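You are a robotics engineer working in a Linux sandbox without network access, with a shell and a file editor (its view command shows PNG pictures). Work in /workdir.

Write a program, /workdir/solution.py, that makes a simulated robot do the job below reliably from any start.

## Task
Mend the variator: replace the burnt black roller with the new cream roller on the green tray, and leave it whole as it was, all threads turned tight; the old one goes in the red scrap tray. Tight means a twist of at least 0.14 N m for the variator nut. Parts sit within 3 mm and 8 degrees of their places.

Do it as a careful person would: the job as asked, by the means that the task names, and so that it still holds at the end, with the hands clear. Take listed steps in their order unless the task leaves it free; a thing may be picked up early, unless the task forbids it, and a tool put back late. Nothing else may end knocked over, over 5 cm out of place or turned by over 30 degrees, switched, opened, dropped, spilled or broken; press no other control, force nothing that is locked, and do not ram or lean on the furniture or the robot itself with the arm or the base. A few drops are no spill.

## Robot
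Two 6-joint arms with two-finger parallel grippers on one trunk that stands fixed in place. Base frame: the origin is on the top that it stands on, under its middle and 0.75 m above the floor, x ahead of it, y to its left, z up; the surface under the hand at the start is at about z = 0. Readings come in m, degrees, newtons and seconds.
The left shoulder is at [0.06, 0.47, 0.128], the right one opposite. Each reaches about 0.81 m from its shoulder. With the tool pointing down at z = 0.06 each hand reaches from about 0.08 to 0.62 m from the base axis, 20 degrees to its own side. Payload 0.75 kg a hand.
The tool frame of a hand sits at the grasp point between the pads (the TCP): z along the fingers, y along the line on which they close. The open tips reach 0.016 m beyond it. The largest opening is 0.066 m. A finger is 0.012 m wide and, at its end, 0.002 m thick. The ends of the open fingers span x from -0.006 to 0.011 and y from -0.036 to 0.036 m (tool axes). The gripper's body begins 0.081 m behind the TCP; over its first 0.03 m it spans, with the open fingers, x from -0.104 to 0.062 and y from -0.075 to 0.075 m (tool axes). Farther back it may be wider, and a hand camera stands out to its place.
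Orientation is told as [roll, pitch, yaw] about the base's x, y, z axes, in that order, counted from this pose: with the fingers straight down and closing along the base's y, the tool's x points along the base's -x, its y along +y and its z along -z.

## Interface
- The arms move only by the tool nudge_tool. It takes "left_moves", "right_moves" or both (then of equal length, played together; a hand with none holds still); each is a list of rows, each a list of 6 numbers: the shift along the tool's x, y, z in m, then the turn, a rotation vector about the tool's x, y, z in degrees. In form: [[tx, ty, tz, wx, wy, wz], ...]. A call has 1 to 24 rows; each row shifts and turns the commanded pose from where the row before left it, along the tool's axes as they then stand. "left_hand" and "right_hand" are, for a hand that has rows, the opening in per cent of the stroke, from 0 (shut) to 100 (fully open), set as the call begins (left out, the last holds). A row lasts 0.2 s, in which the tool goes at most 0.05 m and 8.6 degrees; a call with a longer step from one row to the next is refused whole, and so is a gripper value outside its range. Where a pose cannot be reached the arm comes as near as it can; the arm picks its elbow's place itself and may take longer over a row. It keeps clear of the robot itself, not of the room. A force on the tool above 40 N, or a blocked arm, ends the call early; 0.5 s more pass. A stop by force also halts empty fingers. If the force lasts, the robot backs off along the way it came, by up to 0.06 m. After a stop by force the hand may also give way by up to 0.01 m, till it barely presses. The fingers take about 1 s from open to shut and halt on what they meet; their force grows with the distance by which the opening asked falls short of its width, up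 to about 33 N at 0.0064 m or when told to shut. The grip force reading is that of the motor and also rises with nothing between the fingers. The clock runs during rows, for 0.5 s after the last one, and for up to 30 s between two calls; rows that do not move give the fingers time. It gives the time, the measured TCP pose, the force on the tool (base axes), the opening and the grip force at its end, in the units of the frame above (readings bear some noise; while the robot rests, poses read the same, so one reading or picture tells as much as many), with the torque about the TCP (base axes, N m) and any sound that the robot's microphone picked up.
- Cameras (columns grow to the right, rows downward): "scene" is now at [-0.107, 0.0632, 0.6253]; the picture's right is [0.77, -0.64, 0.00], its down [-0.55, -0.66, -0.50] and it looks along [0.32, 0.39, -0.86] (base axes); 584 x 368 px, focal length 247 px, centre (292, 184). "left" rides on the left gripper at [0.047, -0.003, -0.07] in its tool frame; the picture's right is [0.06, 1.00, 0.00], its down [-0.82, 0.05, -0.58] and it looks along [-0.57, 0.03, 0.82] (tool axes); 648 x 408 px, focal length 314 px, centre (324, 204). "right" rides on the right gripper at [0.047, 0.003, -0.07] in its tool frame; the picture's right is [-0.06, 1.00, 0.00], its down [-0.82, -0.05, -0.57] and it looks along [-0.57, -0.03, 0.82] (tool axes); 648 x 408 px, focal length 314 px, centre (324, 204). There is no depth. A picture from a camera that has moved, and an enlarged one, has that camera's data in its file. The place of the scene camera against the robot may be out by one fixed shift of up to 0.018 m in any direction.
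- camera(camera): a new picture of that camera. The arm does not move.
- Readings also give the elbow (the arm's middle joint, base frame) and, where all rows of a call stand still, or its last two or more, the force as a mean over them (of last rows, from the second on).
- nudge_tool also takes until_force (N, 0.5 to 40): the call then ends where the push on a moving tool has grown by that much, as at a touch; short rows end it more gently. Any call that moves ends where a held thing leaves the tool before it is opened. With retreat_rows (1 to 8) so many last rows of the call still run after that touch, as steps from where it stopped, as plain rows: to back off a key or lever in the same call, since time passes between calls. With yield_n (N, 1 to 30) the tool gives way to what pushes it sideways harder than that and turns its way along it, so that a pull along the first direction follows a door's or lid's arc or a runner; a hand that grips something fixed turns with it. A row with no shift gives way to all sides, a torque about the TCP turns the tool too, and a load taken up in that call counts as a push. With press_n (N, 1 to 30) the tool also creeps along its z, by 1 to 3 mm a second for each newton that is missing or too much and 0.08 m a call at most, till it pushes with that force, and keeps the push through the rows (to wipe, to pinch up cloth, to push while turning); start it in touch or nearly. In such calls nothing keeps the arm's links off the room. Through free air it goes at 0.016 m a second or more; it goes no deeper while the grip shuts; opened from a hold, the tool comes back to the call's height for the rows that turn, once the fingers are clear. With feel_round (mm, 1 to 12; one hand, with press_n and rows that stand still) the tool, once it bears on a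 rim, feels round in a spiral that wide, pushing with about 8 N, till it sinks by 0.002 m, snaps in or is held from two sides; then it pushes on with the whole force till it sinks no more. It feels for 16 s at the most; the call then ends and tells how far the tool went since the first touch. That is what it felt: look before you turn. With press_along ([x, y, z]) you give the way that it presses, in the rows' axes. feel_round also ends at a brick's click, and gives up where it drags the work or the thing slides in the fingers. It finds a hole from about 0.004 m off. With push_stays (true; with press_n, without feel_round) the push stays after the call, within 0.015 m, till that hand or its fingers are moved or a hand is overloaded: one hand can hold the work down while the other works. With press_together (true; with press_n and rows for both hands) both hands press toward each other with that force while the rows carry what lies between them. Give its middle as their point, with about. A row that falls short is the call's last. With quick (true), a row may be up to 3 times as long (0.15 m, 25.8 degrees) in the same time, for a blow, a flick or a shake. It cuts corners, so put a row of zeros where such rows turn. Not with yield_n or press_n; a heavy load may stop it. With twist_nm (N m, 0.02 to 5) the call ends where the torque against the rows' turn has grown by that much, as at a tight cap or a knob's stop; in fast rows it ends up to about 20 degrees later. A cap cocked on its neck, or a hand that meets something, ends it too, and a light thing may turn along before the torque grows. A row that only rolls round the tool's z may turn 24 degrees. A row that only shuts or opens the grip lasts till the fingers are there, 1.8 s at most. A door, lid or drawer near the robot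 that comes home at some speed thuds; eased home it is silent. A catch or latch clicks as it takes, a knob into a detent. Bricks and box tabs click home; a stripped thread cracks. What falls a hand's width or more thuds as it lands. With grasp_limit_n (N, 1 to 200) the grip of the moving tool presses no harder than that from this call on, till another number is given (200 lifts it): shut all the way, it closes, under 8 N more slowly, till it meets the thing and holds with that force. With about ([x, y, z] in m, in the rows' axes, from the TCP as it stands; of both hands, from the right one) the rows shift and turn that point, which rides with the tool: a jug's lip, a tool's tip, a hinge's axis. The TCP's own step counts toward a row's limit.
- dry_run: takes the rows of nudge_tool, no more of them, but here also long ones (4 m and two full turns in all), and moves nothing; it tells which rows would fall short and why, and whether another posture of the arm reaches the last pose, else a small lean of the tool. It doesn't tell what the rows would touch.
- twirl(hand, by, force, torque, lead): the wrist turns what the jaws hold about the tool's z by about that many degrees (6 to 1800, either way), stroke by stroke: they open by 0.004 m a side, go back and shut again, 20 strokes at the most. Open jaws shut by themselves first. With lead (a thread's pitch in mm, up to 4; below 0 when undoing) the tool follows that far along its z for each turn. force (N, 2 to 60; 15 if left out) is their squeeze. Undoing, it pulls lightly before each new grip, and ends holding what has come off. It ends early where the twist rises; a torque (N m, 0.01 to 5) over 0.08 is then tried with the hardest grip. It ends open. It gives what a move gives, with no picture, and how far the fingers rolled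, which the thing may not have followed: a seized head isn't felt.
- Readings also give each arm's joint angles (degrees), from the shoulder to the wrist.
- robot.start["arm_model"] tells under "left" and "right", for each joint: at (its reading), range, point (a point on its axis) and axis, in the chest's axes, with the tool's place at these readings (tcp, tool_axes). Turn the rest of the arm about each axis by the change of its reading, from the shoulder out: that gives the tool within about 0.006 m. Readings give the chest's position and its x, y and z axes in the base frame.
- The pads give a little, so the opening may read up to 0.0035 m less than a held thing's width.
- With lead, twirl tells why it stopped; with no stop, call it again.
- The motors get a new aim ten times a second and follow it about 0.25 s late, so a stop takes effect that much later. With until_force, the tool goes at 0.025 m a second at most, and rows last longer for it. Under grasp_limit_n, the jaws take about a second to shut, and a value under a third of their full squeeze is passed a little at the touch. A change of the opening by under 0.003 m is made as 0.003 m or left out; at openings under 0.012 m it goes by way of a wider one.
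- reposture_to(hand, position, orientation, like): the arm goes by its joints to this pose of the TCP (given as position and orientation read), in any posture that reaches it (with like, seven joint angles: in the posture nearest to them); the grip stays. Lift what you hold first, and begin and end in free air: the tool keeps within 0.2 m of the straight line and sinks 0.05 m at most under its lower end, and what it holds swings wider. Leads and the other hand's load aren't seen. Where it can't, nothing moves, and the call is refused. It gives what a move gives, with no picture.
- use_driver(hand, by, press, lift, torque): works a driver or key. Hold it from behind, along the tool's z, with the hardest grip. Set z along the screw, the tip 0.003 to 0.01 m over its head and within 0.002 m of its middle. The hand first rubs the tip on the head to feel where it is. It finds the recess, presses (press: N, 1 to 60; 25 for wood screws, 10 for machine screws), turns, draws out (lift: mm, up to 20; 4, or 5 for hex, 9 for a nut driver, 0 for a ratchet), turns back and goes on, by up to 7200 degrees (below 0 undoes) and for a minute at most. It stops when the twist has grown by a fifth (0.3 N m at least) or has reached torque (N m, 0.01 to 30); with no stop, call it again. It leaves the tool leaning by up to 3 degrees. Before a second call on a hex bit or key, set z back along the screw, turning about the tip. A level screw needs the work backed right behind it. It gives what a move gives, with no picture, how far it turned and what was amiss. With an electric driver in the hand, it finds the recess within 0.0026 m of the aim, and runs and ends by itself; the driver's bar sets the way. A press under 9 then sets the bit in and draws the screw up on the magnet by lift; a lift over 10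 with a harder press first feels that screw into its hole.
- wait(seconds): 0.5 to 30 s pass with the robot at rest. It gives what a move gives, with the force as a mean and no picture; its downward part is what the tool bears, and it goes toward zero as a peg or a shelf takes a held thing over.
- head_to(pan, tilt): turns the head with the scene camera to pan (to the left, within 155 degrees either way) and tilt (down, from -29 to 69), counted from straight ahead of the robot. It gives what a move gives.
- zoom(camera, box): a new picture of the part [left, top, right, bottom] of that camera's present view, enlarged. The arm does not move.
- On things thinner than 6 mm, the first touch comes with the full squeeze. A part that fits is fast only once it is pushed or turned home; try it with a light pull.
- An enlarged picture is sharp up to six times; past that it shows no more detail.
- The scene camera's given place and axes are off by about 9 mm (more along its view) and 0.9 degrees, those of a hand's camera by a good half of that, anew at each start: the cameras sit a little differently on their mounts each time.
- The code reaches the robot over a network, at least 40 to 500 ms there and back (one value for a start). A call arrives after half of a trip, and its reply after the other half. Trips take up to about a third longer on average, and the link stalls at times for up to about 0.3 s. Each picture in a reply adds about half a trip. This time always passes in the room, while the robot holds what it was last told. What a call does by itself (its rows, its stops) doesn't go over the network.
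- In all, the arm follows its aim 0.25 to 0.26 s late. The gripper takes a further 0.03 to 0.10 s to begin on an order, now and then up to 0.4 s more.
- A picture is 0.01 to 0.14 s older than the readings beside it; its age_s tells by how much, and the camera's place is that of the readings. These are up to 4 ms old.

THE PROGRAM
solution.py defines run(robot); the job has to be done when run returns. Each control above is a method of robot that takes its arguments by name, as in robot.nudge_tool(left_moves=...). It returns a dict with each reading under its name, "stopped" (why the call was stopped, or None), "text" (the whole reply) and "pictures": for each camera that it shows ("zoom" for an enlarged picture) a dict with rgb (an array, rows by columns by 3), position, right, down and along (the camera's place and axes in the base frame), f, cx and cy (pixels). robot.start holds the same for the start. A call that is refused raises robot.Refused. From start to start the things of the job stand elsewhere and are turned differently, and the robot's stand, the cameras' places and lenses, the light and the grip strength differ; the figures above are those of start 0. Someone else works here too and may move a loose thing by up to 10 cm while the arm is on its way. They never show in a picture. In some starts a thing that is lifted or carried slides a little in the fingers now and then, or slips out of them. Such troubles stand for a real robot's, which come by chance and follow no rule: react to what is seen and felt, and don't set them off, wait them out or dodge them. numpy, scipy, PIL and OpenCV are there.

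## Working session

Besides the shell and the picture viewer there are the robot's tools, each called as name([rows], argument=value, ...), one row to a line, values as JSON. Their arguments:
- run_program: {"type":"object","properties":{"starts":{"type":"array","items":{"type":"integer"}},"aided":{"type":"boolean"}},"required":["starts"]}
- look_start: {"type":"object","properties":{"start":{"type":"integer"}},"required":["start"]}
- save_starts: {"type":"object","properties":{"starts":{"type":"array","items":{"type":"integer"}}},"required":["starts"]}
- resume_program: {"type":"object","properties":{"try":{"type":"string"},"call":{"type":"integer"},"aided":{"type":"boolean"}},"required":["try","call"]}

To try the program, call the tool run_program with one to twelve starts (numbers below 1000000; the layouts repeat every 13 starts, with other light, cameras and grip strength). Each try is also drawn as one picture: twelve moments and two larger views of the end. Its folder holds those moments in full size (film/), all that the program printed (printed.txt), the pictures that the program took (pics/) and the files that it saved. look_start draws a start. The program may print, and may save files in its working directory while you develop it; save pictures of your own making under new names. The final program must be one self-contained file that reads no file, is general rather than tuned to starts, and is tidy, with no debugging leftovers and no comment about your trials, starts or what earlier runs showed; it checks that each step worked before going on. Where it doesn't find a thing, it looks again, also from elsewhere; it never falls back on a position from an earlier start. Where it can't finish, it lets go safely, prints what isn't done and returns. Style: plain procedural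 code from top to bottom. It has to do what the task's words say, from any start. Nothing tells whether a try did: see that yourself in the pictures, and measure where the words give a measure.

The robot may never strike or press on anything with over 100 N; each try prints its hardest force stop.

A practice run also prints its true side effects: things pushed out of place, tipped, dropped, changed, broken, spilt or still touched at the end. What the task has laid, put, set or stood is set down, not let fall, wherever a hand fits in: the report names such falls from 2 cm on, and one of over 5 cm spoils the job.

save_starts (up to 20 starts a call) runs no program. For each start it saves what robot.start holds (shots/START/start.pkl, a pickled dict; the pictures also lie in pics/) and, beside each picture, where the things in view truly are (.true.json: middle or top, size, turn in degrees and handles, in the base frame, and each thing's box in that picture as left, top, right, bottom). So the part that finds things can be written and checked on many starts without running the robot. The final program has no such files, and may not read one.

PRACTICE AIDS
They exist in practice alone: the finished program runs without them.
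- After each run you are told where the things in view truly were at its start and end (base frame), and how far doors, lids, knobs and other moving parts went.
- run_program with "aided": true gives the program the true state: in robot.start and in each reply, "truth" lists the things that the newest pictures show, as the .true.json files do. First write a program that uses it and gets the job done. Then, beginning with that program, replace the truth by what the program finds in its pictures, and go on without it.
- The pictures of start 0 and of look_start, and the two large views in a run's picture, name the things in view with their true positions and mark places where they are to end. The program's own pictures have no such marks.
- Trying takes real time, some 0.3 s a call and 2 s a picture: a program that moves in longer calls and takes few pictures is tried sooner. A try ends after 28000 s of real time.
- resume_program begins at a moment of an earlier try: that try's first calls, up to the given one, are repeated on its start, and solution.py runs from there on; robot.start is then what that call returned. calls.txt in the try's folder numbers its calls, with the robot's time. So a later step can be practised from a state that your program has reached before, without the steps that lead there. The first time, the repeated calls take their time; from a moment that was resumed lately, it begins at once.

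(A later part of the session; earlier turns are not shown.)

```bash
cd /workdir/dev; cat f_job.py
```

```text
# ---------------------------------------------------------------- finding and handling parts

def see(name, guess, reach, **spread):
    """A part's pose in the base frame, from a new picture."""
    pic = picture_of(name, guess, reach)
    M, quality = fit(pic, name, guess, reach, **spread)
    return camera_of(pic) @ M


def see_variator(reach=0.004, rise=0.002, lean=1.0, swing=6, level=True):
    name = 'closed' if S['closed'] else 'open'
    pic = picture_of(name, S['variator'], reach)
    M, quality = fit(pic, name, S['variator'], reach, rise, swing, lean)
    if level:
        level_by(pic, M)
    seen = camera_of(pic) @ M
    middle = apply(seen, 0.06 * UP)
    S['variator'] = standing(*(middle - 0.06 * UP), yaw_of(seen))
    return pic


def on_axis(z):
    return apply(S['variator'], z * UP)


def over_variator(yaw=None, opening=None, height=0.125):
    travel(on_axis(height), yaw, opening)
    see_variator(0.008)


def grip_place(name, foot, yaw):
    """Where the TCP has to be to grip a part."""
    shape = SHAPES[name]
    return foot + (shape['tips'] + TIP) * UP + turn_z(yaw)[:, 0] * shape['ahead']


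def take(name, M, yaw, sight):
    """Comes down on a part at M, looks once more by sight(), and grips it."""
    shape = SHAPES[name]
    opening = shape['width'] + 0.012
    move(grip_place(name, M[:3, 3], yaw) + 0.016 * UP, yaw, step=0.015, opening=opening)
    M = sight(M)
    if not descend(grip_place(name, M[:3, 3], yaw), 0.0007):
        raise Trouble('the fingers met something above the ' + name)
    if abs(shut() - shape['width']) > 0.003:
        raise Trouble('the fingers did not close on the ' + name)
    S['held'] = name
    S['in hand'] = pose(POINT_DOWN @ turn_z(yaw_of(M) - hand_yaw()), (shape['ahead'], 0, TIP + here()[2] - TIP - M[2, 3]))
    parts()  #D


def look_in_hand():
    name = S['held']
    pic = picture_of(name, hand() @ S['in hand'], 0.005)
    M, quality = fit(pic, name, hand() @ S['in hand'], 0.003, 0.004, 4 if SHAPES[name]['period'] else 0, 3.0)
    say('IN HAND', name, mm(S['in hand'][:3, 3]), '->', mm((S['mount'] @ M)[:3, 3]), 'lean %.1f' % lean_of(S['mount'] @ M))  #D
    S['in hand'] = S['mount'] @ M


def holding_at(foot):
    """Where the TCP has to be for the held part's foot to be at a place."""
    return foot - turn_z(S['yaw']) @ POINT_DOWN @ S['in hand'][:3, 3]


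def lift(height):
    """Draws the held part straight up until its foot is at that height."""
    top = here()[2] + height - (hand() @ S['in hand'])[2, 3]
    move((*S['goal'][:2], top + 0.006), step=0.01)
    look_in_hand()


def set_down(spot, yaw=None):
    """Stands the held part on a level place and backs off; returns its pose."""
    name, spot = S['held'], np.array(spot, float)
    travel(spot + 0.06 * UP, yaw)
    move(holding_at(spot) + 0.008 * UP, step=0.015)
    if not touch_down(0.02):
        raise Trouble('nothing was felt under the ' + name)
    M = upright(hand() @ S['in hand'])
    release()
    move(S['goal'] + 0.04 * UP, step=0.015)
    M = upright(see(name, M, 0.006))
    parts()  #D
    return M


def free_spot(name):
    """A bare place on the bench near the variator."""
    size = 0.056 if name == 'plate' else 0.02
    spots = grid(np.arange(0.02 + size, 0.41 - size, 0.01), np.arange(0.12 + size, 0.53 - size, 0.01))
    things = [(SHOULDER, 0.14), (S['variator'][:2, 3], 0.08 if name == 'plate' else 0.105)]
    things += [(S[tray][:2, 3], 0.075) for tray in ('green', 'red')]
    things += [(M[:2, 3], 0.08 if other == 'plate' else 0.045) for other, M in S['parked'].items() if other != name]
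    room = np.min([np.linalg.norm(spots - centre, axis=1) - radius - size for centre, radius in things], 0)
    cost = np.linalg.norm(spots - S['variator'][:2, 3], axis=1) + 20 * np.maximum(-room, 0)
    return np.array([*spots[cost.argmin()], 0.0])


def park():
    name = S['held']
    S['parked'][name] = set_down(free_spot(name))


def fetch(name):
    M = S['parked'][name]
    if name == 'nut':
        yaw = wrist_yaw(M[:3, 3], yaw_of(M) + 90, 60, bearing(M[:3, 3]))
    else:
        yaw = wrist_yaw(M[:3, 3], yaw_of(M) - yaw_of(S['variator']) + bearing(on_axis(0)))
    travel(M[:3, 3] + 0.07 * UP, yaw, SHAPES[name]['width'] + 0.012)
    M = upright(see(name, M, 0.01))
    if name == 'nut':
        yaw = wrist_yaw(M[:3, 3], yaw_of(M) + 90, 60)
    take(name, M, yaw, lambda M: upright(see(name, M, 0.003, swing=5 if SHAPES[name]['period'] else 0)))
    del S['parked'][name]
    lift(0.012)


def seated(name):
    def sight(_):
        see_variator()
        return S['variator'] @ pose(t=SEAT[name] * UP)
    return sight


# ---------------------------------------------------------------- the nut

def see_nut(pic, foot, spread):
    """The height and yaw of the nut on the shaft; its foot is within spread of a height."""
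    V = inverse(camera_of(pic)) @ S['variator']
    rows = grid(span(0.0008, 0.0004), span(0.0008, 0.0004), foot + span(spread, 0.0005), span(30, 3))
    outline = np.concatenate([hexagon(0.013), ring(0.0064, 0.013, 24)])
    M, quality = refine([(pic, outline)], best_pose(pic, V, outline[::2], rows, 2.0),
                        [0.0003, 0.0003, 0.001, 0.1, 0.1, 3], (4, 3, 2, 2), 0.013 * UP)
    M = camera_of(pic) @ M
    say('NUT', mm((inverse(S['variator']) @ M)[:3, 3]), 'yaw %.1f' % yaw_of(M), 'q %.2f' % quality); parts('nut', 'pulley')  #D
    return M[2, 3] - S['variator'][2, 3], yaw_of(M)


def grip_nut(foot, end, spread=0.002):
    """Grips the nut on the shaft with the wrist near one end of its travel; returns the nut's height."""
    centre = bearing(on_axis(0))
    if abs(S['yaw'] - centre - end) > 35:
        roll(S['yaw'] + 60 * round((centre + end - S['yaw']) / 60))
    foot, yaw = see_nut(see_variator(), foot, spread)
    yaw = wrist_yaw(on_axis(0), yaw + 90, 60, centre + end)
    if abs(yaw - S['yaw']) > 1.5:
        move(yaw=yaw)
    p = grip_place('nut', on_axis(foot), yaw)
    if here()[2] > p[2] + 0.003:
        descend(p)
    else:
        settle(p, 0.0006)
    if abs(shut() - SHAPES['nut']['width']) > 0.003:
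        raise Trouble('the fingers did not close on the nut')
    return foot


def turn_nut(by, spin=22.0, **options):
    """Turns the gripped nut, following its thread; counterclockwise is positive."""
    yaw = S['yaw']
    if spin > 8:
        move(S['goal'] + PITCH * by / 360 * UP * (0.5 if by > 0 else 1))
        roll(yaw + by, spin, **options)
    else:
        move(S['goal'] + PITCH * by / 360 * UP, yaw + by, spin=spin, **options)
    return S['yaw'] - yaw


def stroke_room(sign):
    return sign * 168 - (S['yaw'] - bearing(here()))


def take_off_nut():
    over_variator(bearing(on_axis(0)) - 135, 0.036, 0.112)
    foot, turned = SEAT['nut'], 0.0
    for _ in range(14):
        foot = grip_nut(foot, -135)
        by = 0.0
        if turned == 0:
            by += turn_nut(60, 4.0)
        by += turn_nut(stroke_room(1))
        turned, foot = turned + by, min(foot + PITCH * by / 360, 0.0845)
        say('TURNED', turned)  #D
        if turned > 6.4 * 360:
            start = here()[2]
            if move(S['goal'] + 0.016 * UP, step=0.002, until_force=10) and here()[2] > start + 0.005:
                S['held'] = 'nut'
                S['in hand'] = pose(POINT_DOWN @ turn_z(30), (0, 0, start - foot))
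                lift(SHAFT_TOP + 0.012)
                park()
                return
        move(here(), opening=0.036, rest=2)
    raise Trouble('the nut does not come off')


def put_on_nut():
    fetch('nut')
    travel(on_axis(CLEAR), wrist_yaw(on_axis(0), S['yaw'], 1, bearing(on_axis(0)) + 160))
    mark('nut over shaft')  #D
    start_nut()


def start_nut():
    for _ in range(5):
        move(holding_at(on_axis(SHAFT_TOP + 0.01)), step=0.01)
        look_in_hand()
        see_variator()
        descend(holding_at(on_axis(SHAFT_TOP + 0.0015)), 0.0004)
        touch_down(0.012)
        foot = (hand() @ S['in hand'])[2, 3]
        say('FOOT', mm(foot)); parts('nut', 'pulley')  #D
        if foot < SHAFT_TOP - 0.0025:
            break
        move(S['goal'] + 0.02 * UP, step=0.005)
    else:
        raise Trouble('the nut does not find the shaft')
    move(S['goal'] - 0.002 * UP)
    turned = turn_nut(stroke_room(-1), 8.0, twist_nm=0.15)
    S['held'] = None
    for _ in range(14):
        move(here(), opening=0.036, rest=2)
        foot = grip_nut(foot + PITCH * turned / 360, 135)
        if foot > SEAT['nut'] + 0.003:
            turned = turn_nut(stroke_room(-1), twist_nm=0.15)
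        else:
            turned = 0
            while stroke_room(-1) < -12:
                turned += turn_nut(-12, 4.0)
                if abs(S['reply']['left_wrist_torque'][2]) > 0.28:
                    move(here(), opening=0.036, rest=2)
                    see_nut(see_variator(), foot, 0.002)
                    return


# ---------------------------------------------------------------- collar and plate

def take_off(name):
    over_variator(bearing(on_axis(0)), SHAPES[name]['width'] + 0.012)
    take(name, S['variator'] @ pose(t=SEAT[name] * UP), S['yaw'], seated(name))
    lift(SHAFT_TOP + 0.008)
    if name == 'plate':
        S['closed'] = False
    park()


def put_on(name):
    over_variator(bearing(on_axis(0)), 0.04, 0.115)
    fetch(name)
    travel(on_axis(CLEAR), wrist_yaw(on_axis(0), yaw_of(S['variator']) - yaw_of(pose(POINT_DOWN) @ S['in hand'])))
    move(holding_at(on_axis(SHAFT_TOP + 0.01)), step=0.01)
    look_in_hand()
    if name == 'collar':
        see_variator()
    descend(holding_at(on_axis(SHAFT_TOP + 0.001)), 0.001)
    descend(holding_at(on_axis(SEAT[name] + 0.002)), 0.001)
    touch_down(0.012)
    say('FOOT', mm((hand() @ S['in hand'])[2, 3])); parts()  #D
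    release()
    S['closed'] = True
    move(on_axis(0.125), step=0.015)
    see_variator()
    parts()  #D


# ---------------------------------------------------------------- the rollers

def pocket(k):
    return S['variator'] @ pose(turn_z(60 * k)) @ pose(t=(POCKET_RING, 0, POCKET_FLOOR))


def roller_shades(pic):
    """How light the top of each of the six rollers is."""
    top = grid(span(0.004, 0.002), span(0.004, 0.002), [0.0195])
    shades = []
    for k in range(6):
        uv = pixels(pic, apply(inverse(camera_of(pic)) @ pocket(k), top))
        shades.append(np.median(sample(pic['rgb'], uv[None])[0].sum(1)))
    say('SHADES', shades)  #D
    return np.array(shades)


def pocket_yaw():
    """The hand's yaw at the pocket: the camera on the outer side, unless the wrist cannot turn so far."""
    M = pocket(S['pocket'])
    yaw = wrist_yaw(M[:3, 3], yaw_of(M) + 180)
    return yaw if abs(yaw - bearing(M[:3, 3])) < 168 else wrist_yaw(M[:3, 3], yaw_of(M))


def in_pocket(_=None):
    see_variator()
    return pocket(S['pocket'])


def scrap_old_roller():
    over_variator(bearing(on_axis(0)), STROKE, CLEAR)
    S['pocket'] = int(roller_shades(photo()).argmin())
    M = pocket(S['pocket'])
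    travel((*M[:2, 3], CLEAR), pocket_yaw(), 0.027)
    take('roller', in_pocket(), pocket_yaw(), in_pocket)
    lift(0.06)
    S['red'] = coarse('scrap')  #D
    S['old'] = set_down(S['red'][:3, 3] + TRAY_FLOOR * UP, bearing(S['red'][:3, 3]))


def fit_new_roller():
    M = coarse('new')  #D
    yaw = wrist_yaw(M[:3, 3], yaw_of(M), 180, bearing(M[:3, 3]))
    travel(M[:3, 3] + 0.11 * UP, yaw, 0.027)
    photo()
    M = upright(see('roller', M, 0.012, rise=0.004, swing=12))
    take('roller', M, wrist_yaw(M[:3, 3], yaw_of(M), 180), lambda M: upright(see('roller', M, 0.003, swing=4)))
    lift(0.03)
    M = pocket(S['pocket'])
    travel((*M[:2, 3], CLEAR), pocket_yaw())
    for _ in range(4):
        move(holding_at(in_pocket()[:3, 3] + 0.024 * UP), pocket_yaw(), step=0.015)
        look_in_hand()
        M = in_pocket()
        descend(holding_at(M[:3, 3] + 0.011 * UP), 0.0004)
        touch_down(0.02)
        foot = (hand() @ S['in hand'])[2, 3] - M[2, 3]
        say('FOOT', mm(foot)); parts()  #D
        if foot < 0.003:
            break
        move(S['goal'] + 0.025 * UP, step=0.005)
    else:
        raise Trouble('the roller does not go into its pocket')
    release(0.008)
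    move(S['goal'] + 0.03 * UP, step=0.015)
    see('roller', in_pocket(), 0.003, swing=4)
    parts()  #D


# ---------------------------------------------------------------- the job

def begin(robot):
    S.clear()
    S.update(robot=robot, error=np.eye(3), rise=0.0, mount=NOMINAL_MOUNT, closed=True, held=None, parked={})
    pic = note(robot.start)['pictures']['left']
    S['lens'] = dict(f=pic['f'], cx=pic['cx'], cy=pic['cy'], size=pic['rgb'].shape[1::-1])
    S.update(aim=S['read'], goal=here(), yaw=hand_yaw())


def get_bearings():
    S['variator'], S['green'], S['red'] = coarse('variator nut'), coarse('new'), coarse('scrap')  #D
    centre = bearing(on_axis(0))
    travel(on_axis(0.2), centre - 30)
    move(on_axis(CLEAR), centre - 60)
    pics = [photo()]
    move(yaw=centre - 120, opening=0.04, rest=2)
    pics.append(photo())
    S['mount'], quality = fit_mount(pics)
    say('MOUNT', mm(S['mount'][:3, 3] - NOMINAL_MOUNT[:3, 3]), quality)  #D
    see_variator(0.02, 0.008, 3.0, 30)


def back_off():
    travel(on_axis(0.25), bearing(on_axis(0)))


STEPS = [
    ('find the variator', get_bearings),
    ('take off the nut', take_off_nut),
    ('take off the collar', lambda: take_off('collar')),
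    ('take off the ramp plate', lambda: take_off('plate')),
    ('put the burnt roller in the scrap tray', scrap_old_roller),
    ('fit the new roller', fit_new_roller),
    ('put on the ramp plate', lambda: put_on('plate')),
    ('put on the collar', lambda: put_on('collar')),
    ('screw on the nut', put_on_nut),
    ('back off', back_off),
]
```

```bash
cd /workdir/dev; cat dbg.py z_dev.py mk.py mk.sh L off.py mont.py util.py; grep -n "def resync" -A25 core.py
```

```text
# ---- development helpers
import pickle, time, base64, zlib, copy, traceback
LOGF = open('log.txt', 'w')
KEPT = []
MARKS = {}
CALLS = [0]
class Counted:
    def __init__(self, robot):
        self._r = robot
        self.start, self.Refused = robot.start, robot.Refused
    def __getattr__(self, name):
        f = getattr(self._r, name)
        def g(*a, **k):
            CALLS[0] += 1
            r = f(*a, **k)
            if 'truth' in r: TRUTH[:] = r['truth']
            return r
        return g
TRUTH = []
def say(*a):
    print(*a, file=LOGF, flush=True)
def mm(v):
    return np.round(np.asarray(v) * 1000, 1).tolist()
def extra(r):
    return [l[:400] for l in r['text'].split('\n') if not l.startswith(('left_', 'right_', 'chest', 'head', 'clock', 'left joints'))]
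MOVES = []
def log(r):
    MOVES.append(dict(clock=r['clock'], aim=S['aim'], read=S['read'], q=r['left_joint angles'], F=r['left_wrist_force'], T=r['left_wrist_torque'], stopped=r['stopped']))
    say('  #%d t=%.1f' % (CALLS[0], r['clock']), 'at', mm(here()), 'slack', mm(S['goal'] - here()), 'yaw %.1f/%.1f' % (S['yaw'], wrap(yaw_of(hand() @ pose(POINT_DOWN)) - S['yaw'])), 'lean %.1f' % lean_of(hand()), 'F', r['left_wrist_force'], 'Tz', r['left_wrist_torque'][2], 'w', r['left_gripper_width'], r['left_grip_force'], *extra(r))
def keep(pic):
    pic['index'] = len(KEPT)
    KEPT.append(dict({k: v for k, v in pic.items() if k != 'covered'}, state={k: S[k] for k in ('error', 'rise', 'mount')}, clock=S['reply']['clock'], truth=list(TRUTH), call=CALLS[0]))
    say('  PIC', pic['index'], '#%d' % CALLS[0])
def plain(v):
        return {k: plain(x) for k, x in v.items() if not isinstance(k, tuple) and k != 'robot'}
    return v
def mark(name):
    MARKS[name] = (CALLS[0], copy.deepcopy(plain(S)))
    say('MARK', name, CALLS[0])
def dump():
    pickle.dump(MOVES, open('moves.pkl', 'wb'))
    pickle.dump(KEPT, open('kept.pkl', 'wb'))
    pickle.dump(MARKS, open('marks.pkl', 'wb'))
def restore(robot):
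    if not RESUME:
        return None
    name, CALLS[0], state = pickle.loads(zlib.decompress(base64.b64decode(RESUME)))
    S.clear(); S.update(state, robot=robot)
    TRUTH[:] = robot.start.get('truth', [])
    if 'left_position' in robot.start:
        note(robot.start)
    return name
def truth(name):
    for t in TRUTH:
        if t['name'] == name:
            return t
def parts(*keys):
    keys = keys or ('variator', 'roller', 'ramp', 'collar')
    say('   TRUTH', *['%s %s %s %s;' % (t['name'].replace('variator ', '').split(' on ')[0], mm(t['centre']), t['yaw'], t['tilt']) for t in TRUTH if any(k in t['name'] for k in keys)])
FITS = []
def fitted(pic, name, M, q, guess):
    W = camera_of(pic) @ M
    FITS.append(dict(pic=pic['index'], name=name, M=M, q=q, guess=guess))
    say('  FIT', name, mm(W[:3, 3]), 'off', mm(W[:3, 3] - guess[:3, 3]), 'yaw %.1f lean %.1f q %.2f' % (yaw_of(W), lean_of(W), q))
def coarse(name):
    ts = S.setdefault('t0', S['robot'].start.get('truth'))
    for t in list(TRUTH) + list(ts):
        if name == 'new' and t['name'] == 'cream roller' and t['centre'][2] < 0.02:
            return standing(*t['centre'][:2], 0.004, t['yaw'])
        if t['name'] == name:
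            return standing(*t.get('centre', t.get('top'))[:2])
def run(robot):
    robot = Counted(robot)
    try:
        name = restore(robot)
        if not name:
            begin(robot)
        names = [n for n, _ in STEPS]
        if name in EXTRA:
            EXTRA[name]()
            return
        for what, step in STEPS[names.index(name) if name else 0:]:
            mark(what)
            step()
    except Exception:
        say(traceback.format_exc()); print('FAILED', traceback.format_exc()[-300:])
    finally:
        dump(); pickle.dump(FITS, open('fits.pkl', 'wb'))
EXTRA = {'nut over shaft': start_nut}
"""mk.py files... [-r run mark]: builds solution.py"""
import sys, pickle, zlib, base64
a = sys.argv[1:]; res = None
if '-r' in a:
    i = a.index('-r'); run, name = a[i + 1:i + 3]; a = a[:i]
    n, st = pickle.load(open(f'/workdir/runs/{run}/marks.pkl', 'rb'))[name]
    res = base64.b64encode(zlib.compress(pickle.dumps((name, n, st)))).decode()
    print('resume', run, 'call', n, 'size', len(res))
src = ''.join(open(f'/workdir/dev/{f}.py').read() + '\n' for f in a)
open('/workdir/solution.py', 'w').write(src + f'\nRESUME = {res!r}\n')
#!/bin/bash
cd /workdir; python dev/mk.py a_head b_geom c_arm d_shapes f_job dbg z_dev "$@" && python -c "import ast;ast.parse(open('solution.py').read())"
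#!/bin/bash
# L run width [from-pattern] [to-pattern]
f=/workdir/runs/$1/log.txt
if [ -n "$3" ]; then sed -n "/$3/,/${4:-ZZZZ}/p" $f; else cat $f; fi | grep -v '^  PIC' | sed 's/(left hand): the force on the tool changed by as much as was asked; the commanded pose now lies on the row.s line, as far along as the tool got/UF/; s/; the commanded pose now lies on the row.s line, as far along as the tool got//' | cut -c1-${2:-200}
"""offline helpers"""
import pickle, numpy as np, cv2
import core
from core import *
from vis import draw, sheet
def log(r): pass
def kept(run):
    return pickle.load(open(f'/workdir/runs/{run}/kept.pkl', 'rb'))
def use(pic):
    S.update(pic['state']); S['calibrated'] = True
    cover_fingers(pic)
    return pic
def tr(pic, name):
    return [t for t in pic['truth'] if t['name'] == name]
def overlay(pic, items, scale=1):
    return draw(pic, [trace(pic, M, o)[0] for M, o in items], scale)
def mm(v): return np.round(np.asarray(v) * 1000, 1).tolist()
def bundle(pics, poses, model, params, reaches=(6, 5, 4, 3, 2, 2), prior=0.002, fix=()):
    """model(params, pic, M) -> outline"""
    names = [k for k in params if k not in fix]; p0 = dict(params)
    for reach in reaches:
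        found = []
        for pic, M in zip(pics, poses):
            o = model(params, pic, M); uv, n = trace(pic, M, o)
            q, w = edges_near(pic, uv, n, reach); found.append((n, q, w))
        def res(x):
            p = dict(params); p.update({k: params[k] + x[i] * 1e-3 for i, k in enumerate(names)})
            out = [[(p[k] - p0[k]) / prior for k in names]]
            for j, (pic, M) in enumerate(zip(pics, poses)):
                d = x[len(names) + 6 * j:len(names) + 6 * j + 6]
                M2 = M @ pose(t=(0,0,.04)) @ change(d * 1e-3 * np.array([1,1,1,10,10,10])) @ pose(t=(0,0,-.04))
                n, q, w = found[j]
                out.append(((pixels(pic, apply(M2, model(p, pic, M)[:, 0])) - q) * n).sum(1) * np.sqrt(w))
                out.append(d * 0.3)
            return np.concatenate(out)
        x = least_squares(res, np.zeros(len(names) + 6 * len(pics)), loss='cauchy', f_scale=max(.5, reach / 4), max_nfev=6).x
        params = dict(params); params.update({k: params[k] + x[i] * 1e-3 for i, k in enumerate(names)})
        poses = [M @ pose(t=(0,0,.04)) @ change(x[len(names) + 6 * j:len(names) + 6 * j + 6] * 1e-3 * np.array([1,1,1,10,10,10])) @ pose(t=(0,0,-.04)) for j, M in enumerate(poses)]
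    return params, poses
import sys, numpy as np
from PIL import Image, ImageDraw
def mont(files, out, cols=2, scale=1.0, crop=None):
    ims=[Image.open(f).convert('RGB') for f in files]
    if crop: ims=[i.crop(crop) for i in ims]
    ims=[i.resize((int(i.width*scale),int(i.height*scale)),Image.LANCZOS) for i in ims]
    w=max(i.width for i in ims); h=max(i.height for i in ims)
    rows=(len(ims)+cols-1)//cols
    M=Image.new('RGB',(w*cols,h*rows))
    for k,(i,f) in enumerate(zip(ims,files)):
        ImageDraw.Draw(i).text((3,3),'/'.join(f.replace('/pics','').split('/')[-2:]),fill=(255,255,0))
        M.paste(i,(k%cols*w,k//cols*h))
    M.save(out)
if __name__=='__main__':
    mont(sys.argv[4:],sys.argv[1],int(sys.argv[2]),float(sys.argv[3]))
import json, numpy as np, cv2
from PIL import Image
def load(path):
    path=path.replace('.png','').replace('.json','')
    d=json.load(open(path+'.json'))
    p={k:(np.array(v,float) if isinstance(v,list) else v) for k,v in d.items()}
    p['rgb']=np.array(Image.open(path+'.png').convert('RGB'))
    return p
def proj(pic, P):
    d = np.asarray(P) - pic['position']
    z = d @ pic['along']
    return np.stack([pic['cx'] + pic['f'] * (d @ pic['right']) / z, pic['cy'] + pic['f'] * (d @ pic['down']) / z], -1)
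def circ(c,r,z,n=90):
    a=np.linspace(0,2*np.pi,n,endpoint=False)
    return np.c_[c[0]+r*np.cos(a),c[1]+r*np.sin(a),np.full(n,z)]
def dots(im,uv,col,s=1):
    for u,v in uv:
        if abs(u)<5000 and abs(v)<5000: cv2.circle(im,(int(round((u+.0)*s*16-8)),int(round((v+.0)*s*16-8))),12,col,-1,cv2.LINE_AA,4)
304:def resync():
305-    """Sets the commanded pose anew."""
306-    S['aim'] = command(S['goal'], S['yaw'], S['lean'])
307-    angles = Rotation.from_matrix(S['aim'][:3, :3] @ POINT_DOWN).as_euler('xyz', degrees=True)
308-    note(S['robot'].reposture_to(hand='left', position=S['aim'][:3, 3].tolist(), orientation=angles.tolist(),
309-                                 like=S['reply']['left_joint angles']))
310-    log(S['reply'])
311-
312-
313-def settle(p, across=0.0005, up=0.0012, tries=8):
314-    """Works the command against the joints' friction until the hand is at p."""
315-    for _ in range(tries):
316-        miss = p - here()
317-        if np.linalg.norm(miss[:2]) < across and abs(miss[2]) < up:
318-            return True
319-        slack = S['goal'] + miss * (0.9, 0.9, 0.7) - p
320-        move(p + np.clip(slack, -0.009, 0.009))
321-    return False
322-
323-
324-def grip(opening, rest=5, **options):
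325-    return move(opening=opening, rest=rest, **options)
326-
327-
328-# ---------------------------------------------------------------- the hand camera
329-
```

```bash
cd /workdir; ls; ls runs; ls runs/014_start0 | head -20; ls runs/014_start0/pics | wc -l; ls shots/0 shots/0/pics; cat shots/0/pics/*scene.true.json | head -c 3500; du -sh runs; df -h . | tail -1
```

```text
dev
pics
runs
shots
solution.py
start0
002_start0
003_start0
004_start0
004_start1
004_start2
004_start3
004_start4
004_start8
005_start0
006_start1
007_start0
008_start0
009_start0
010_start0
011_start0
012_start0
013_start0
013_start1
014_start0
calls.txt
film
film.png
fits.pkl
kept.pkl
log.txt
marks.pkl
moves.pkl
pics
printed.txt
solution.py
148
shots/0:
pics
start.pkl

shots/0/pics:
000_left.json
000_left.png
000_left.true.json
000_right.json
000_right.png
000_right.true.json
000_scene.json
000_scene.png
000_scene.true.json
{"time_s": 0.0, "things": [{"name": "variator pulley on its stand", "centre": [0.315, 0.287, 0.045], "size": [0.128, 0.128, 0.089], "yaw": -69.0, "tilt": 0, "foot_top_z": [0.0, 0.089], "box": [323, 139, 367, 176]}, {"name": "cream roller", "centre": [0.209, 0.096, 0.014], "size": [0.02, 0.02, 0.015], "yaw": -172.0, "tilt": 90, "foot_top_z": [0.004, 0.024], "box": [366, 218, 375, 227]}, {"name": "ramp plate", "centre": [0.315, 0.287, 0.057], "size": [0.108, 0.108, 0.014], "yaw": -69.0, "tilt": 0, "foot_top_z": [0.05, 0.064], "box": [328, 134, 366, 164]}, {"name": "spacer collar", "centre": [0.315, 0.287, 0.069], "size": [0.025, 0.025, 0.009], "yaw": -69.0, "tilt": 0, "foot_top_z": [0.064, 0.073]}, {"name": "variator nut", "centre": [0.315, 0.287, 0.08], "size": [0.027, 0.027, 0.013], "yaw": -69.0, "tilt": 0, "foot_top_z": [0.074, 0.087], "box": [344, 138, 354, 147]}, {"name":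 "scrap", "top": [0.326, 0.139, 0.004], "size": [0.078, 0.078], "yaw": -93.0}, {"name": "clutch pressure plate", "centre": [0.49, -0.328, 0.017], "size": [0.102, 0.102, 0.025], "yaw": -80.0, "tilt": 12, "foot_top_z": [-0.009, 0.043], "box": [575, 255, 584, 286]}, {"name": "cardboard scrap", "centre": [0.53, -0.541, 0.001], "size": [0.058, 0.052, 0.002], "yaw": -90.0, "tilt": 0, "foot_top_z": [0.0, 0.003]}, {"name": "blue flat screwdriver", "centre": [0.545, -0.361, 0.009], "size": [0.18, 0.02, 0.02], "yaw": 93.0, "tilt": 23, "foot_top_z": [-0.004, 0.022]}, {"name": "worn brake shoe", "centre": [0.475, -0.31, 0.013], "size": [0.104, 0.062, 0.025], "yaw": 38.0, "tilt": 0, "foot_top_z": [0.0, 0.025], "box": [558, 255, 584, 300]}, {"name": "emery stick", "centre": [0.394, -0.27, 0.003], "size": [0.137, 0.035, 0.006], "yaw": 8.0, "tilt": 0, "foot_top_z": [0.0, 0.006], "box": [525, 266, 558, 312]}, {"name": "gear lever", "centre": [0.629, -0.365, 0.026], "size": [0.1, 0.08, 0.018], "yaw": -88.0, "tilt": 22, "foot_top_z": [-0.005, 0.056]}, {"name": "primary gear", "centre": [0.666, -0.446, 0.059], "size": [0.108, 0.108, 0.024], "yaw": -12.0, "tilt": 31, "foot_top_z": [0.011, 0.106]}, {"name": "starter motor", "centre": [0.661, -0.363, 0.036], "size": [0.084, 0.038, 0.038], "yaw": -117.0, "tilt": 30, "foot_top_z": [-0.002, 0.073]}, {"name": "clutch plate", "centre": [0.618, -0.29, 0.039], "size": [0.096, 0.096, 0.002], "yaw": -72.0, "tilt": 3, "foot_top_z": [0.036, 0.043]}, {"name": "float bowl", "centre": [0.425, -0.187, 0.018], "size": [0.06, 0.065, 0.035], "yaw": -120.0, "tilt": 0, "foot_top_z": [0.0, 0.035], "box": [498, 238, 536, 266]}]}356M	runs
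/dev/vda        252G  2.1G   80G   3% /
```

View /workdir/start0/pics/000_scene.png

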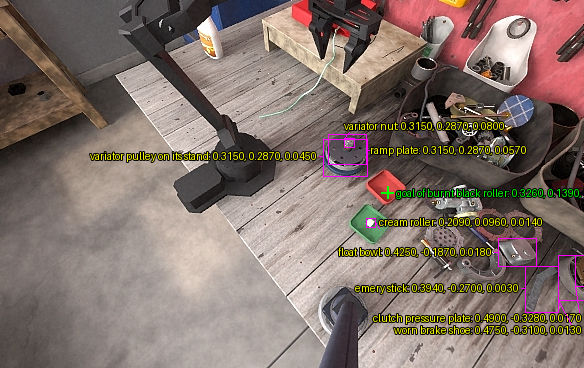

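```bash
cd /workdir; python dev/mont.py /tmp/m.png 3 0.9 shots/{1,2,3,4,5,6,7,8,9,10,11,12}/pics/000_scene.png
```

```text
(no output)
```

View /tmp/m.png

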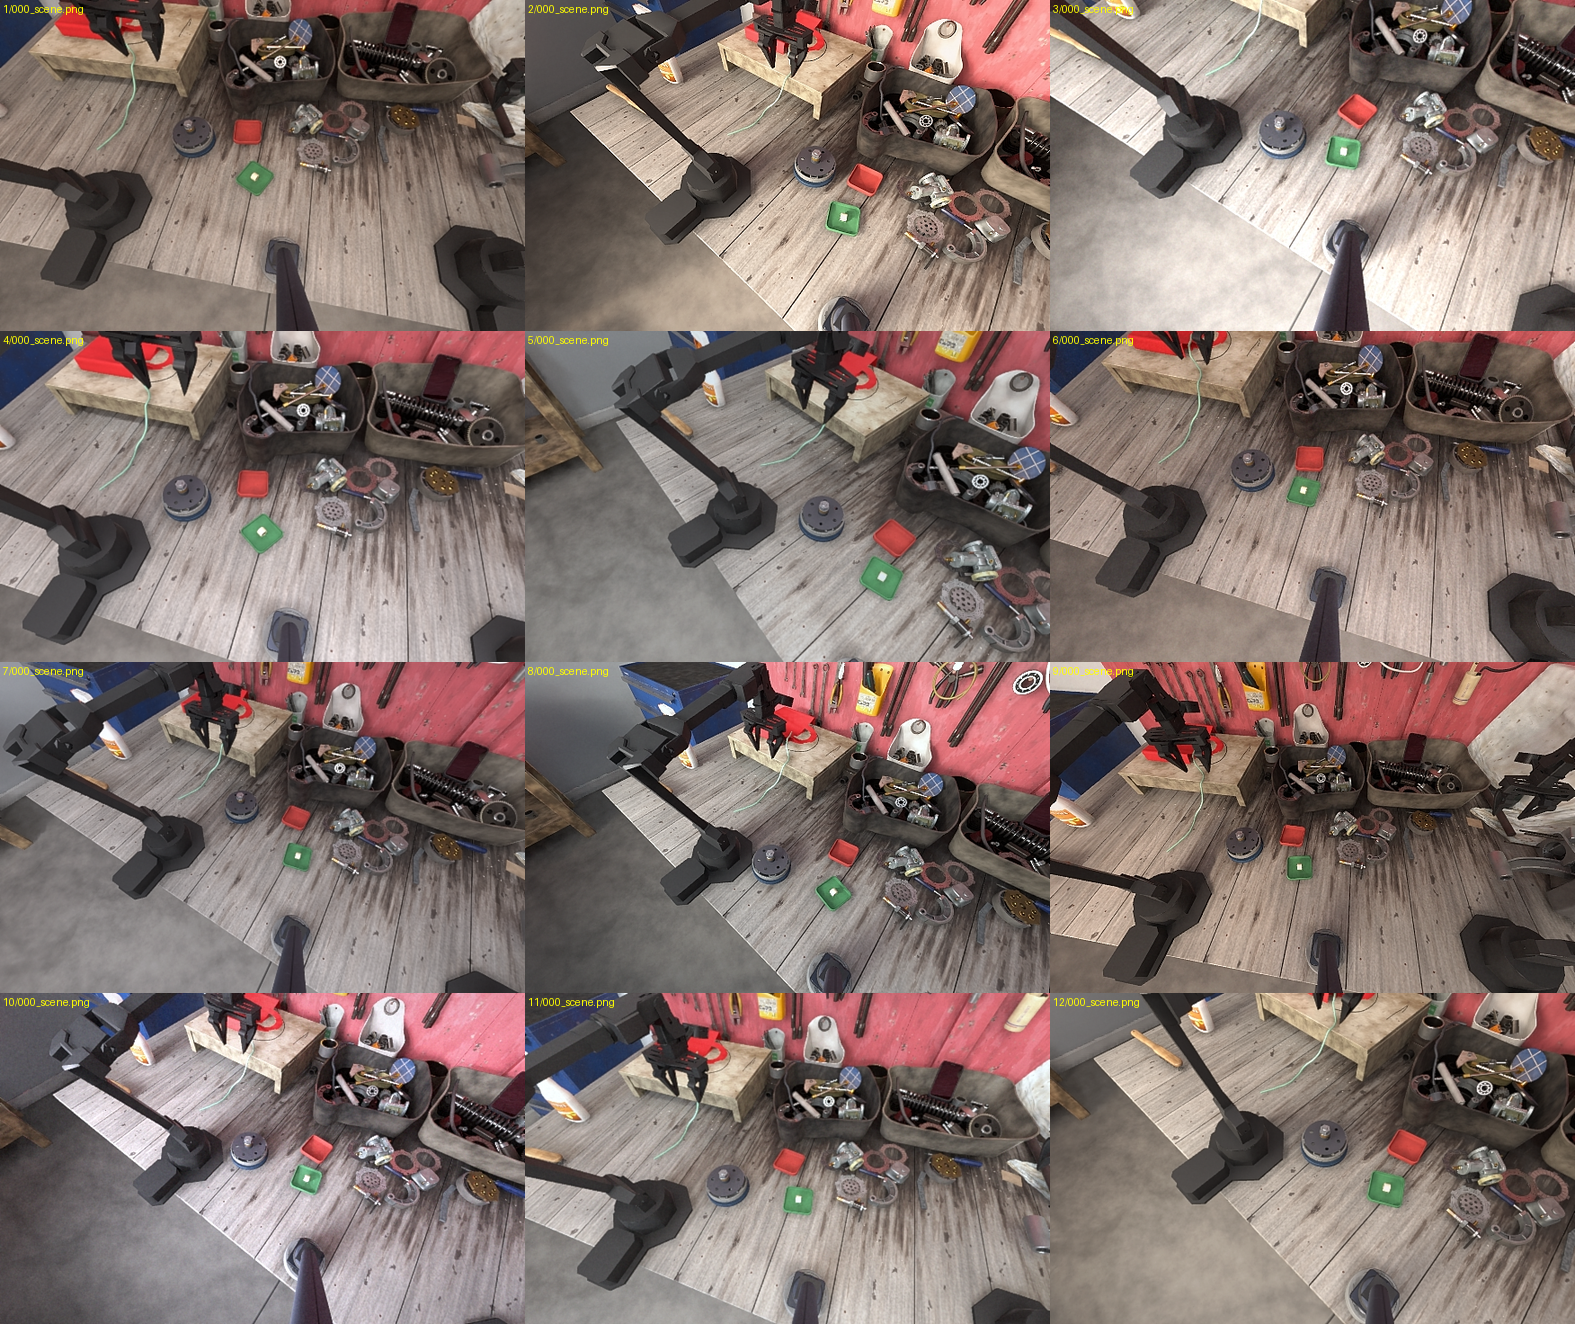

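View /workdir/runs/014_start0/film.png

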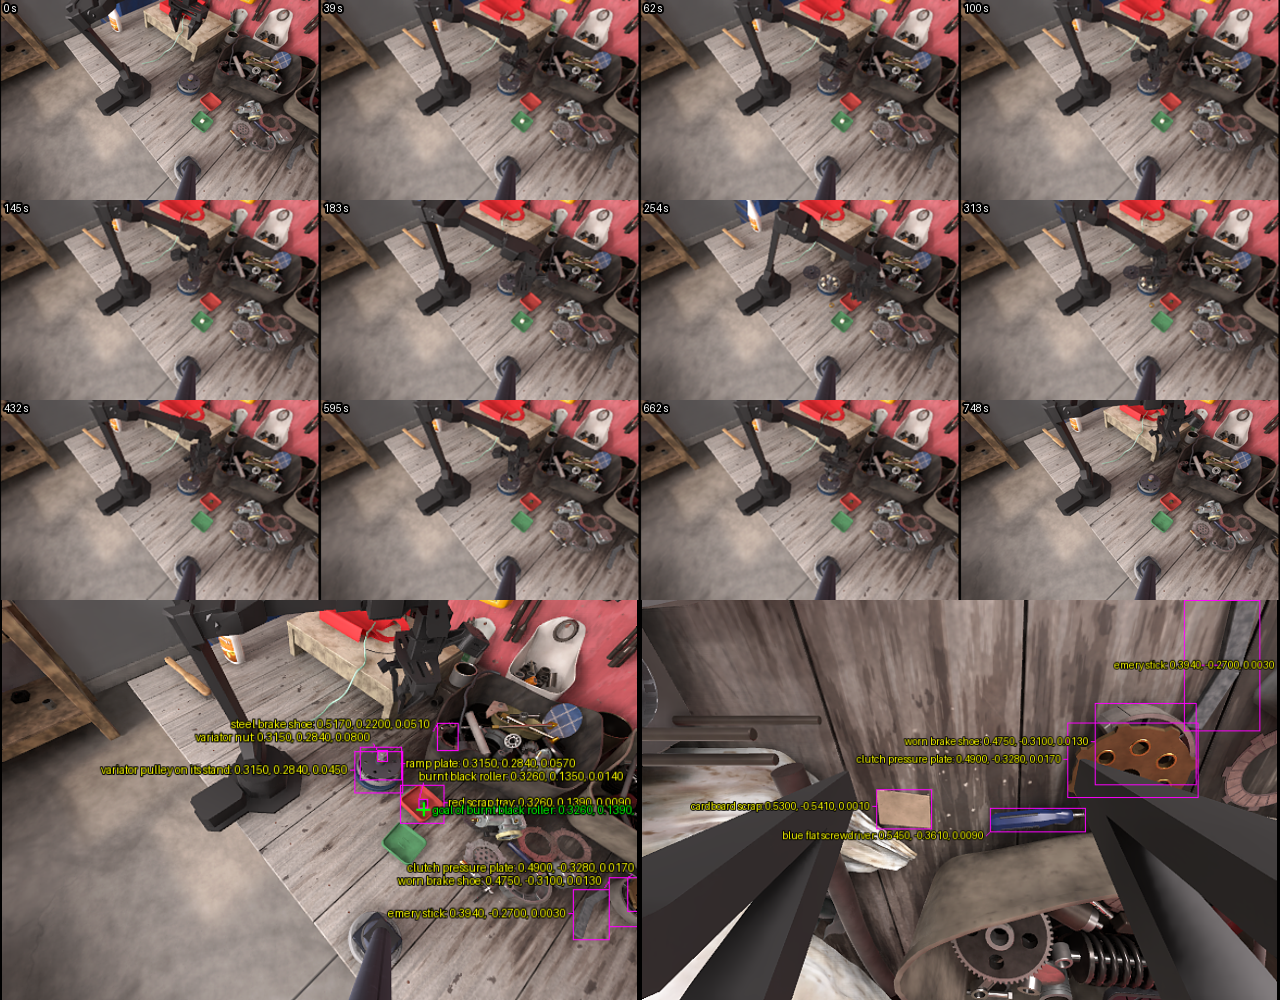

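```bash
cd /workdir; dev/L 014_start0 190 'MARK put on the collar' 'MARK screw' | grep -v TRUTH | cut -c1-150 | head -90
```

```text
MARK put on the collar 259
  #260 t=380.8 at [317.9, 287.3, 118.0] slack [-1.4, 2.0, -3.0] yaw -35.2/-0.3 lean 0.8 F [-0.1, -0.2, 0.8] Tz 0.01 w 0.0391 0.0
  FIT closed [316.9, 289.2, 0.0] off [0.4, -0.2, 0.0] yaw -9.8 lean 0.1 q 0.76
  #262 t=382.7 at [315.7, 288.2, 129.3] slack [0.8, 1.1, 5.7] yaw -35.2/-0.4 lean 0.4 F [0.4, 0.9, -2.1] Tz 0.02 w 0.0391 0.1
  #263 t=384.6 at [241.2, 192.0, 134.8] slack [0.8, -1.1, 0.2] yaw -56.8/-0.2 lean 0.8 F [-1.3, 2.9, -0.8] Tz -0.03 w 0.0361 0.1
  #264 t=386.0 at [243.5, 189.3, 71.7] slack [-1.5, 1.6, -3.8] yaw -56.8/-0.8 lean 1.2 F [0.3, 0.2, 0.2] Tz 0.05 w 0.0361 0.1
  FIT collar [241.5, 190.7, -2.5] off [-0.5, -0.2, -0.4] yaw -31.5 lean 0.5 q 0.68
  #266 t=388.1 at [245.9, 186.1, 36.6] slack [-2.5, 1.7, -5.1] yaw -56.8/-0.4 lean 1.3 F [0.1, -0.7, 2.3] Tz 0.04 w 0.0361 0.1
  FIT collar [241.7, 190.7, -2.2] off [0.1, -0.0, 0.2] yaw -31.5 lean 0.5 q 0.56
  #268 t=390.4 at [245.1, 186.9, 23.1] slack [-3.5, 2.3, -4.2] yaw -56.8/-0.4 lean 1.3 F [-0.6, 1.3, 1.3] Tz 0.04 w 0.0361 0.2
  #269 t=391.5 at [243.1, 187.6, 20.8] slack [-2.7, 2.3, -3.9] yaw -56.8/-0.4 lean 1.3 F [0.6, -0.2, 1.9] Tz 0.02 w 0.0361 0.2
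  #270 t=392.8 at [243.4, 186.9, 16.9] slack [-2.7, 3.1, -4.0] yaw -56.8/-0.4 lean 1.2 F [0.6, 0.3, 2.7] Tz 0.0 w 0.0361 0.1
  #271 t=393.9 at [243.6, 186.7, 15.4] slack [-2.7, 4.1, -3.6] yaw -56.8/-0.5 lean 1.2 F [-0.5, -0.5, 4.8] Tz 0.01 w 0.0361 0.1
  #272 t=395.0 at [243.6, 186.6, 15.4] slack [-2.8, 5.0, -3.4] yaw -56.8/-0.5 lean 1.2 F [1.2, -1.6, 5.6] Tz 0.02 w 0.0361 0.0
  #273 t=396.0 at [243.6, 186.7, 15.4] slack [-2.8, 5.9, -3.2] yaw -56.8/-0.5 lean 1.3 F [1.5, -2.6, 6.7] Tz 0.03 w 0.0361 0.1
  #274 t=397.1 at [243.6, 186.7, 15.4] slack [-2.8, 6.8, -3.0] yaw -56.8/-0.5 lean 1.4 F [1.9, -3.1, 6.3] Tz 0.04 w 0.0361 0.4
  #275 t=398.1 at [243.5, 186.7, 15.4] slack [-2.7, 7.1, -2.8] yaw -56.8/-0.5 lean 1.5 F [1.9, -5.1, 5.1] Tz 0.07 w 0.0363 0.3
  #276 t=399.1 at [243.5, 186.8, 15.4] slack [-2.7, 7.0, -2.6] yaw -56.8/-0.5 lean 1.6 F [2.5, -5.5, 4.9] Tz 0.04 w 0.0363 0.5
  #277 t=400.9 at [243.9, 185.7, 15.4] slack [-0.4, 1.1, 0.0] yaw -56.8/-0.5 lean 0.8 F [-1.2, 2.5, -0.2] Tz 0.07 w 0.0236 32.6
  #278 t=402.4 at [242.9, 188.0, 29.7] slack [0.6, -1.2, 6.0] yaw -56.8/-0.5 lean 0.5 F [-0.3, 0.3, -2.3] Tz 0.0 w 0.0236 33.0
  FIT collar [241.5, 190.6, 12.2] off [0.5, -0.5, 0.1] yaw -31.4 lean 0.4 q 0.60
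IN HAND collar [3.5, 0.0, 17.7] -> [2.6, 0.1, 17.8] lean 0.6
  #280 t=404.7 at [241.6, 188.3, 128.1] slack [1.9, -1.5, 6.9] yaw -56.8/-0.3 lean 0.5 F [1.2, -0.2, -1.9] Tz -0.02 w 0.0236 32.7
  #281 t=406.5 at [316.3, 285.4, 133.8] slack [0.3, 3.7, 1.2] yaw -35.8/-0.5 lean 0.2 F [3.1, -2.7, 0.5] Tz -0.01 w 0.0236 32.9
  #282 t=407.6 at [316.2, 285.7, 133.7] slack [0.4, 3.4, 1.3] yaw -35.8/-0.6 lean 0.2 F [2.8, -2.5, 0.1] Tz 0.01 w 0.0236 32.8
  #283 t=408.8 at [319.0, 283.7, 120.9] slack [-0.3, 3.8, -4.2] yaw -35.8/-0.7 lean 1.3 F [0.7, 0.0, 0.8] Tz -0.02 w 0.0236 33.3
  FIT collar [317.2, 285.3, 103.0] off [-0.1, 0.3, -0.1] yaw -10.5 lean 1.5 q 0.66
IN HAND collar [2.6, 0.1, 17.8] -> [2.5, 0.1, 17.9] lean 0.5
  FIT closed [316.5, 289.1, -0.0] off [-0.1, -0.0, -0.0] yaw -9.9 lean 0.2 q 0.72
  #286 t=411.6 at [318.4, 286.3, 113.1] slack [-0.1, 4.6, -4.1] yaw -35.8/-0.6 lean 1.2 F [0.0, -1.0, 0.9] Tz 0.04 w 0.0236 33.0
  #287 t=412.6 at [318.1, 287.9, 110.7] slack [0.2, 4.3, -3.7] yaw -35.8/-0.6 lean 1.1 F [1.0, -0.7, 1.5] Tz -0.01 w 0.0236 32.7
  #288 t=413.7 at [319.3, 288.0, 108.4] slack [-0.7, 4.3, -4.1] yaw -35.8/-0.6 lean 1.2 F [-0.4, -0.3, 2.2] Tz -0.03 w 0.0236 32.8
  #289 t=415.3 at [318.7, 288.1, 93.8] slack [-0.8, 4.1, -4.2] yaw -35.8/-0.7 lean 1.2 F [-0.3, -0.2, 0.8] Tz -0.02 w 0.0236 32.5
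  #290 t=416.6 at [318.8, 288.2, 88.0] slack [-1.1, 3.9, -4.3] yaw -35.8/-0.7 lean 1.2 F [-0.1, 0.5, 2.4] Tz 0.01 w 0.0236 33.1
  #291 t=417.8 at [319.4, 287.6, 85.3] slack [-1.9, 4.3, -5.6] yaw -35.8/-0.8 lean 1.5 F [-0.3, -1.5, 4.3] Tz 0.0 w 0.0236 33.1
  #292 t=418.8 at [319.2, 287.0, 82.7] slack [-2.5, 5.2, -4.3] yaw -35.8/-0.7 lean 1.5 F [0.5, -1.2, 1.2] Tz 0.01 w 0.0236 33.4
  #293 t=419.9 at [319.1, 287.0, 82.4] slack [-3.0, 5.9, -3.1] yaw -35.8/-0.7 lean 1.5 F [2.9, -2.7, 1.3] Tz -0.02 w 0.0236 32.7
  #294 t=420.9 at [319.1, 287.0, 82.4] slack [-3.5, 6.7, -2.0] yaw -35.8/-0.7 lean 1.5 F [4.6, -4.5, 0.0] Tz 0.0 w 0.0236 33.1
  #295 t=422.0 at [319.0, 287.0, 82.3] slack [-3.9, 7.0, -0.8] yaw -35.8/-0.7 lean 1.5 F [6.9, -6.6, -0.2] Tz -0.03 w 0.0236 33.0
  #296 t=423.1 at [319.0, 287.0, 82.4] slack [-4.3, 7.0, 0.2] yaw -35.8/-0.7 lean 1.5 F [7.0, -5.5, -1.2] Tz -0.04 w 0.0236 33.3
  #297 t=424.1 at [318.9, 287.0, 82.5] slack [-4.6, 7.0, 1.2] yaw -35.8/-0.7 lean 1.5 F [7.3, -7.0, -2.8] Tz 0.02 w 0.0236 33.2
  #298 t=426.1 at [318.9, 286.8, 80.0] slack [-4.6, 7.2, 0.0] yaw -35.8/-0.5 lean 2.0 F [-0.6, 0.0, 3.7] Tz 0.02 w 0.0236 32.9 stopped in row 6 UF
FOOT 62.0
  #299 t=428.2 at [318.9, 286.8, 80.0] slack [-4.6, 7.2, 0.0] yaw -35.8/-0.5 lean 2.0 F [0.1, 0.0, -0.7] Tz -0.02 w 0.0355 0.1
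  #300 t=429.9 at [319.0, 285.4, 117.5] slack [-2.5, 4.2, 7.5] yaw -35.8/-0.5 lean 0.9 F [0.2, -0.6, -2.3] Tz -0.03 w 0.0355 0.0
  FIT closed [316.5, 289.5, -0.1] off [0.0, -0.0, -0.1] yaw -9.9 lean 0.2 q 0.75
MARK screw on the nut 301
```

```bash
cd /workdir; cat dev/kin.py; cat dev/t8.py; sed -n 300,312p runs/014_start0/calls.txt | cut -c1-300
```

```text
from off import *
J6 = [0, 1, 3, 4, 5, 6]
class Kin:
    def __init__(s, m):
        s.at = np.array(m['at'])[J6]; s.pt = np.array(m['point'])[J6] + (-0.0002, -0.0001, 0.128); s.ax = np.array(m['axis'])[J6]
        s.ax /= np.linalg.norm(s.ax, axis=1, keepdims=True)
        s.T0 = pose(Rotation.from_matrix(np.array(m['tool_axes']).T).as_matrix(), np.array(m['tcp']) + (-0.0002, -0.0001, 0.128))
    def fk(s, q):
        M = np.eye(4); pts = []; axs = []
        for a, p, d in zip(s.ax, s.pt, np.radians(q - s.at)):
            pts.append(apply(M, p)); axs.append(M[:3, :3] @ a)
            R = turn(a * d); M = M @ pose(R, p - R @ p)
        T = M @ s.T0
        return T, np.r_[np.cross(axs, T[:3, 3] - np.array(pts)).T, np.array(axs).T]
    def ik(s, T, q):
        q = np.array(q, float)
        for _ in range(5):
            M, J = s.fk(q)
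            q += np.degrees(np.linalg.solve(J, np.r_[T[:3, 3] - M[:3, 3], Rotation.from_matrix(T[:3, :3] @ M[:3, :3].T).as_rotvec()]))
        return q
def joints(run, model=None):
    k = Kin(pickle.load(open(f'/workdir/runs/{model or run}/model.pkl', 'rb'))['left'])
    Mv = pickle.load(open(f'/workdir/runs/{run}/moves.pkl', 'rb'))
    q0 = np.array([np.array(m['q'])[J6] for m in Mv])
    return np.array([k.ik(m['aim'], q) for m, q in zip(Mv, q0)]), np.array([k.ik(m['read'], q) for m, q in zip(Mv, q0)]), q0, Mv
if __name__ == '__main__':
    ims = []
    for run in ('013_start0', '013_start1'):
        c, q, q0, Mv = joints(run)
        print(np.abs(q - q0).max(0).round(2), (q - q0).std(0).round(3))
        for j in range(6):
            im = np.full((200, 740, 3), 255, np.uint8)
            for v in (-1, -.5, 0, .5, 1): cv2.line(im, (0, int(100 - v * 70)), (740, int(100 - v * 70)), (200, 200, 200))
            dq = np.r_[0, np.diff(q[:, j])]
            s = c[:, j] - q[:, j]
            for i in range(1, len(s)):
                col = (220, 0, 0) if dq[i] > 0.06 else (0, 0, 220) if dq[i] < -0.06 else (0, 160, 0)
                cv2.line(im, (6 * i - 6, int(100 - s[i - 1] * 70)), (6 * i, int(100 - s[i] * 70)), (150, 150, 150))
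                cv2.circle(im, (6 * i, int(100 - s[i] * 70)), 3, col, -1)
            ims.append(im)
    sheet([ims[j + 6 * r] for j in range(6) for r in range(2)], 2, '../pics/m.png')
from kin import *
for run in ('013_start0', '013_start1'):
    c, q, q0, Mv = joints(run)
    F = np.array([m['F'] for m in Mv]); P = np.array([m['read'][:3, 3] for m in Mv])
    for sl in (slice(2, 40), slice(42, 80), slice(82, 120)):
        print(run, mm(P[sl].mean(0)), 'Fmin', F[sl].min(0), 'Fmax', F[sl].max(0))
        D = np.array([(m['aim'] - m['read'])[:3, 3] for m in Mv])[sl] * 1000
        print('   slack', D.min(0).round(1), D.max(0).round(1))
c, q, q0, Mv = joints('014_start0', '013_start0')
s = c - q
ims = []
for j in range(6):
    im = np.full((160, 1400, 3), 255, np.uint8)
    for v in (-2, -1, 0, 1, 2): cv2.line(im, (0, int(80 - v * 30)), (1400, int(80 - v * 30)), (200, 200, 200))
    for i in range(len(s)):
        cv2.circle(im, (3 * i, int(80 - s[i, j] * 30)), 2, (0, 0, 200), -1)
        if Mv[i]['stopped']: cv2.line(im, (3 * i, 0), (3 * i, 160), (255, 0, 0))
    ims.append(im)
sheet(ims, 1, '../pics/m.png')
print(set(m['stopped'] for m in Mv))
300 429.9 s nudge_tool
301 430.3 s zoom
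302 431.8 s nudge_tool
303 433.8 s nudge_tool
304 435.4 s nudge_tool
305 435.8 s zoom
306 437.9 s nudge_tool
307 438.2 s zoom
308 440.3 s nudge_tool
309 441.4 s nudge_tool
310 442.4 s nudge_tool
311 443.5 s nudge_tool
312 444.6 s nudge_tool
```

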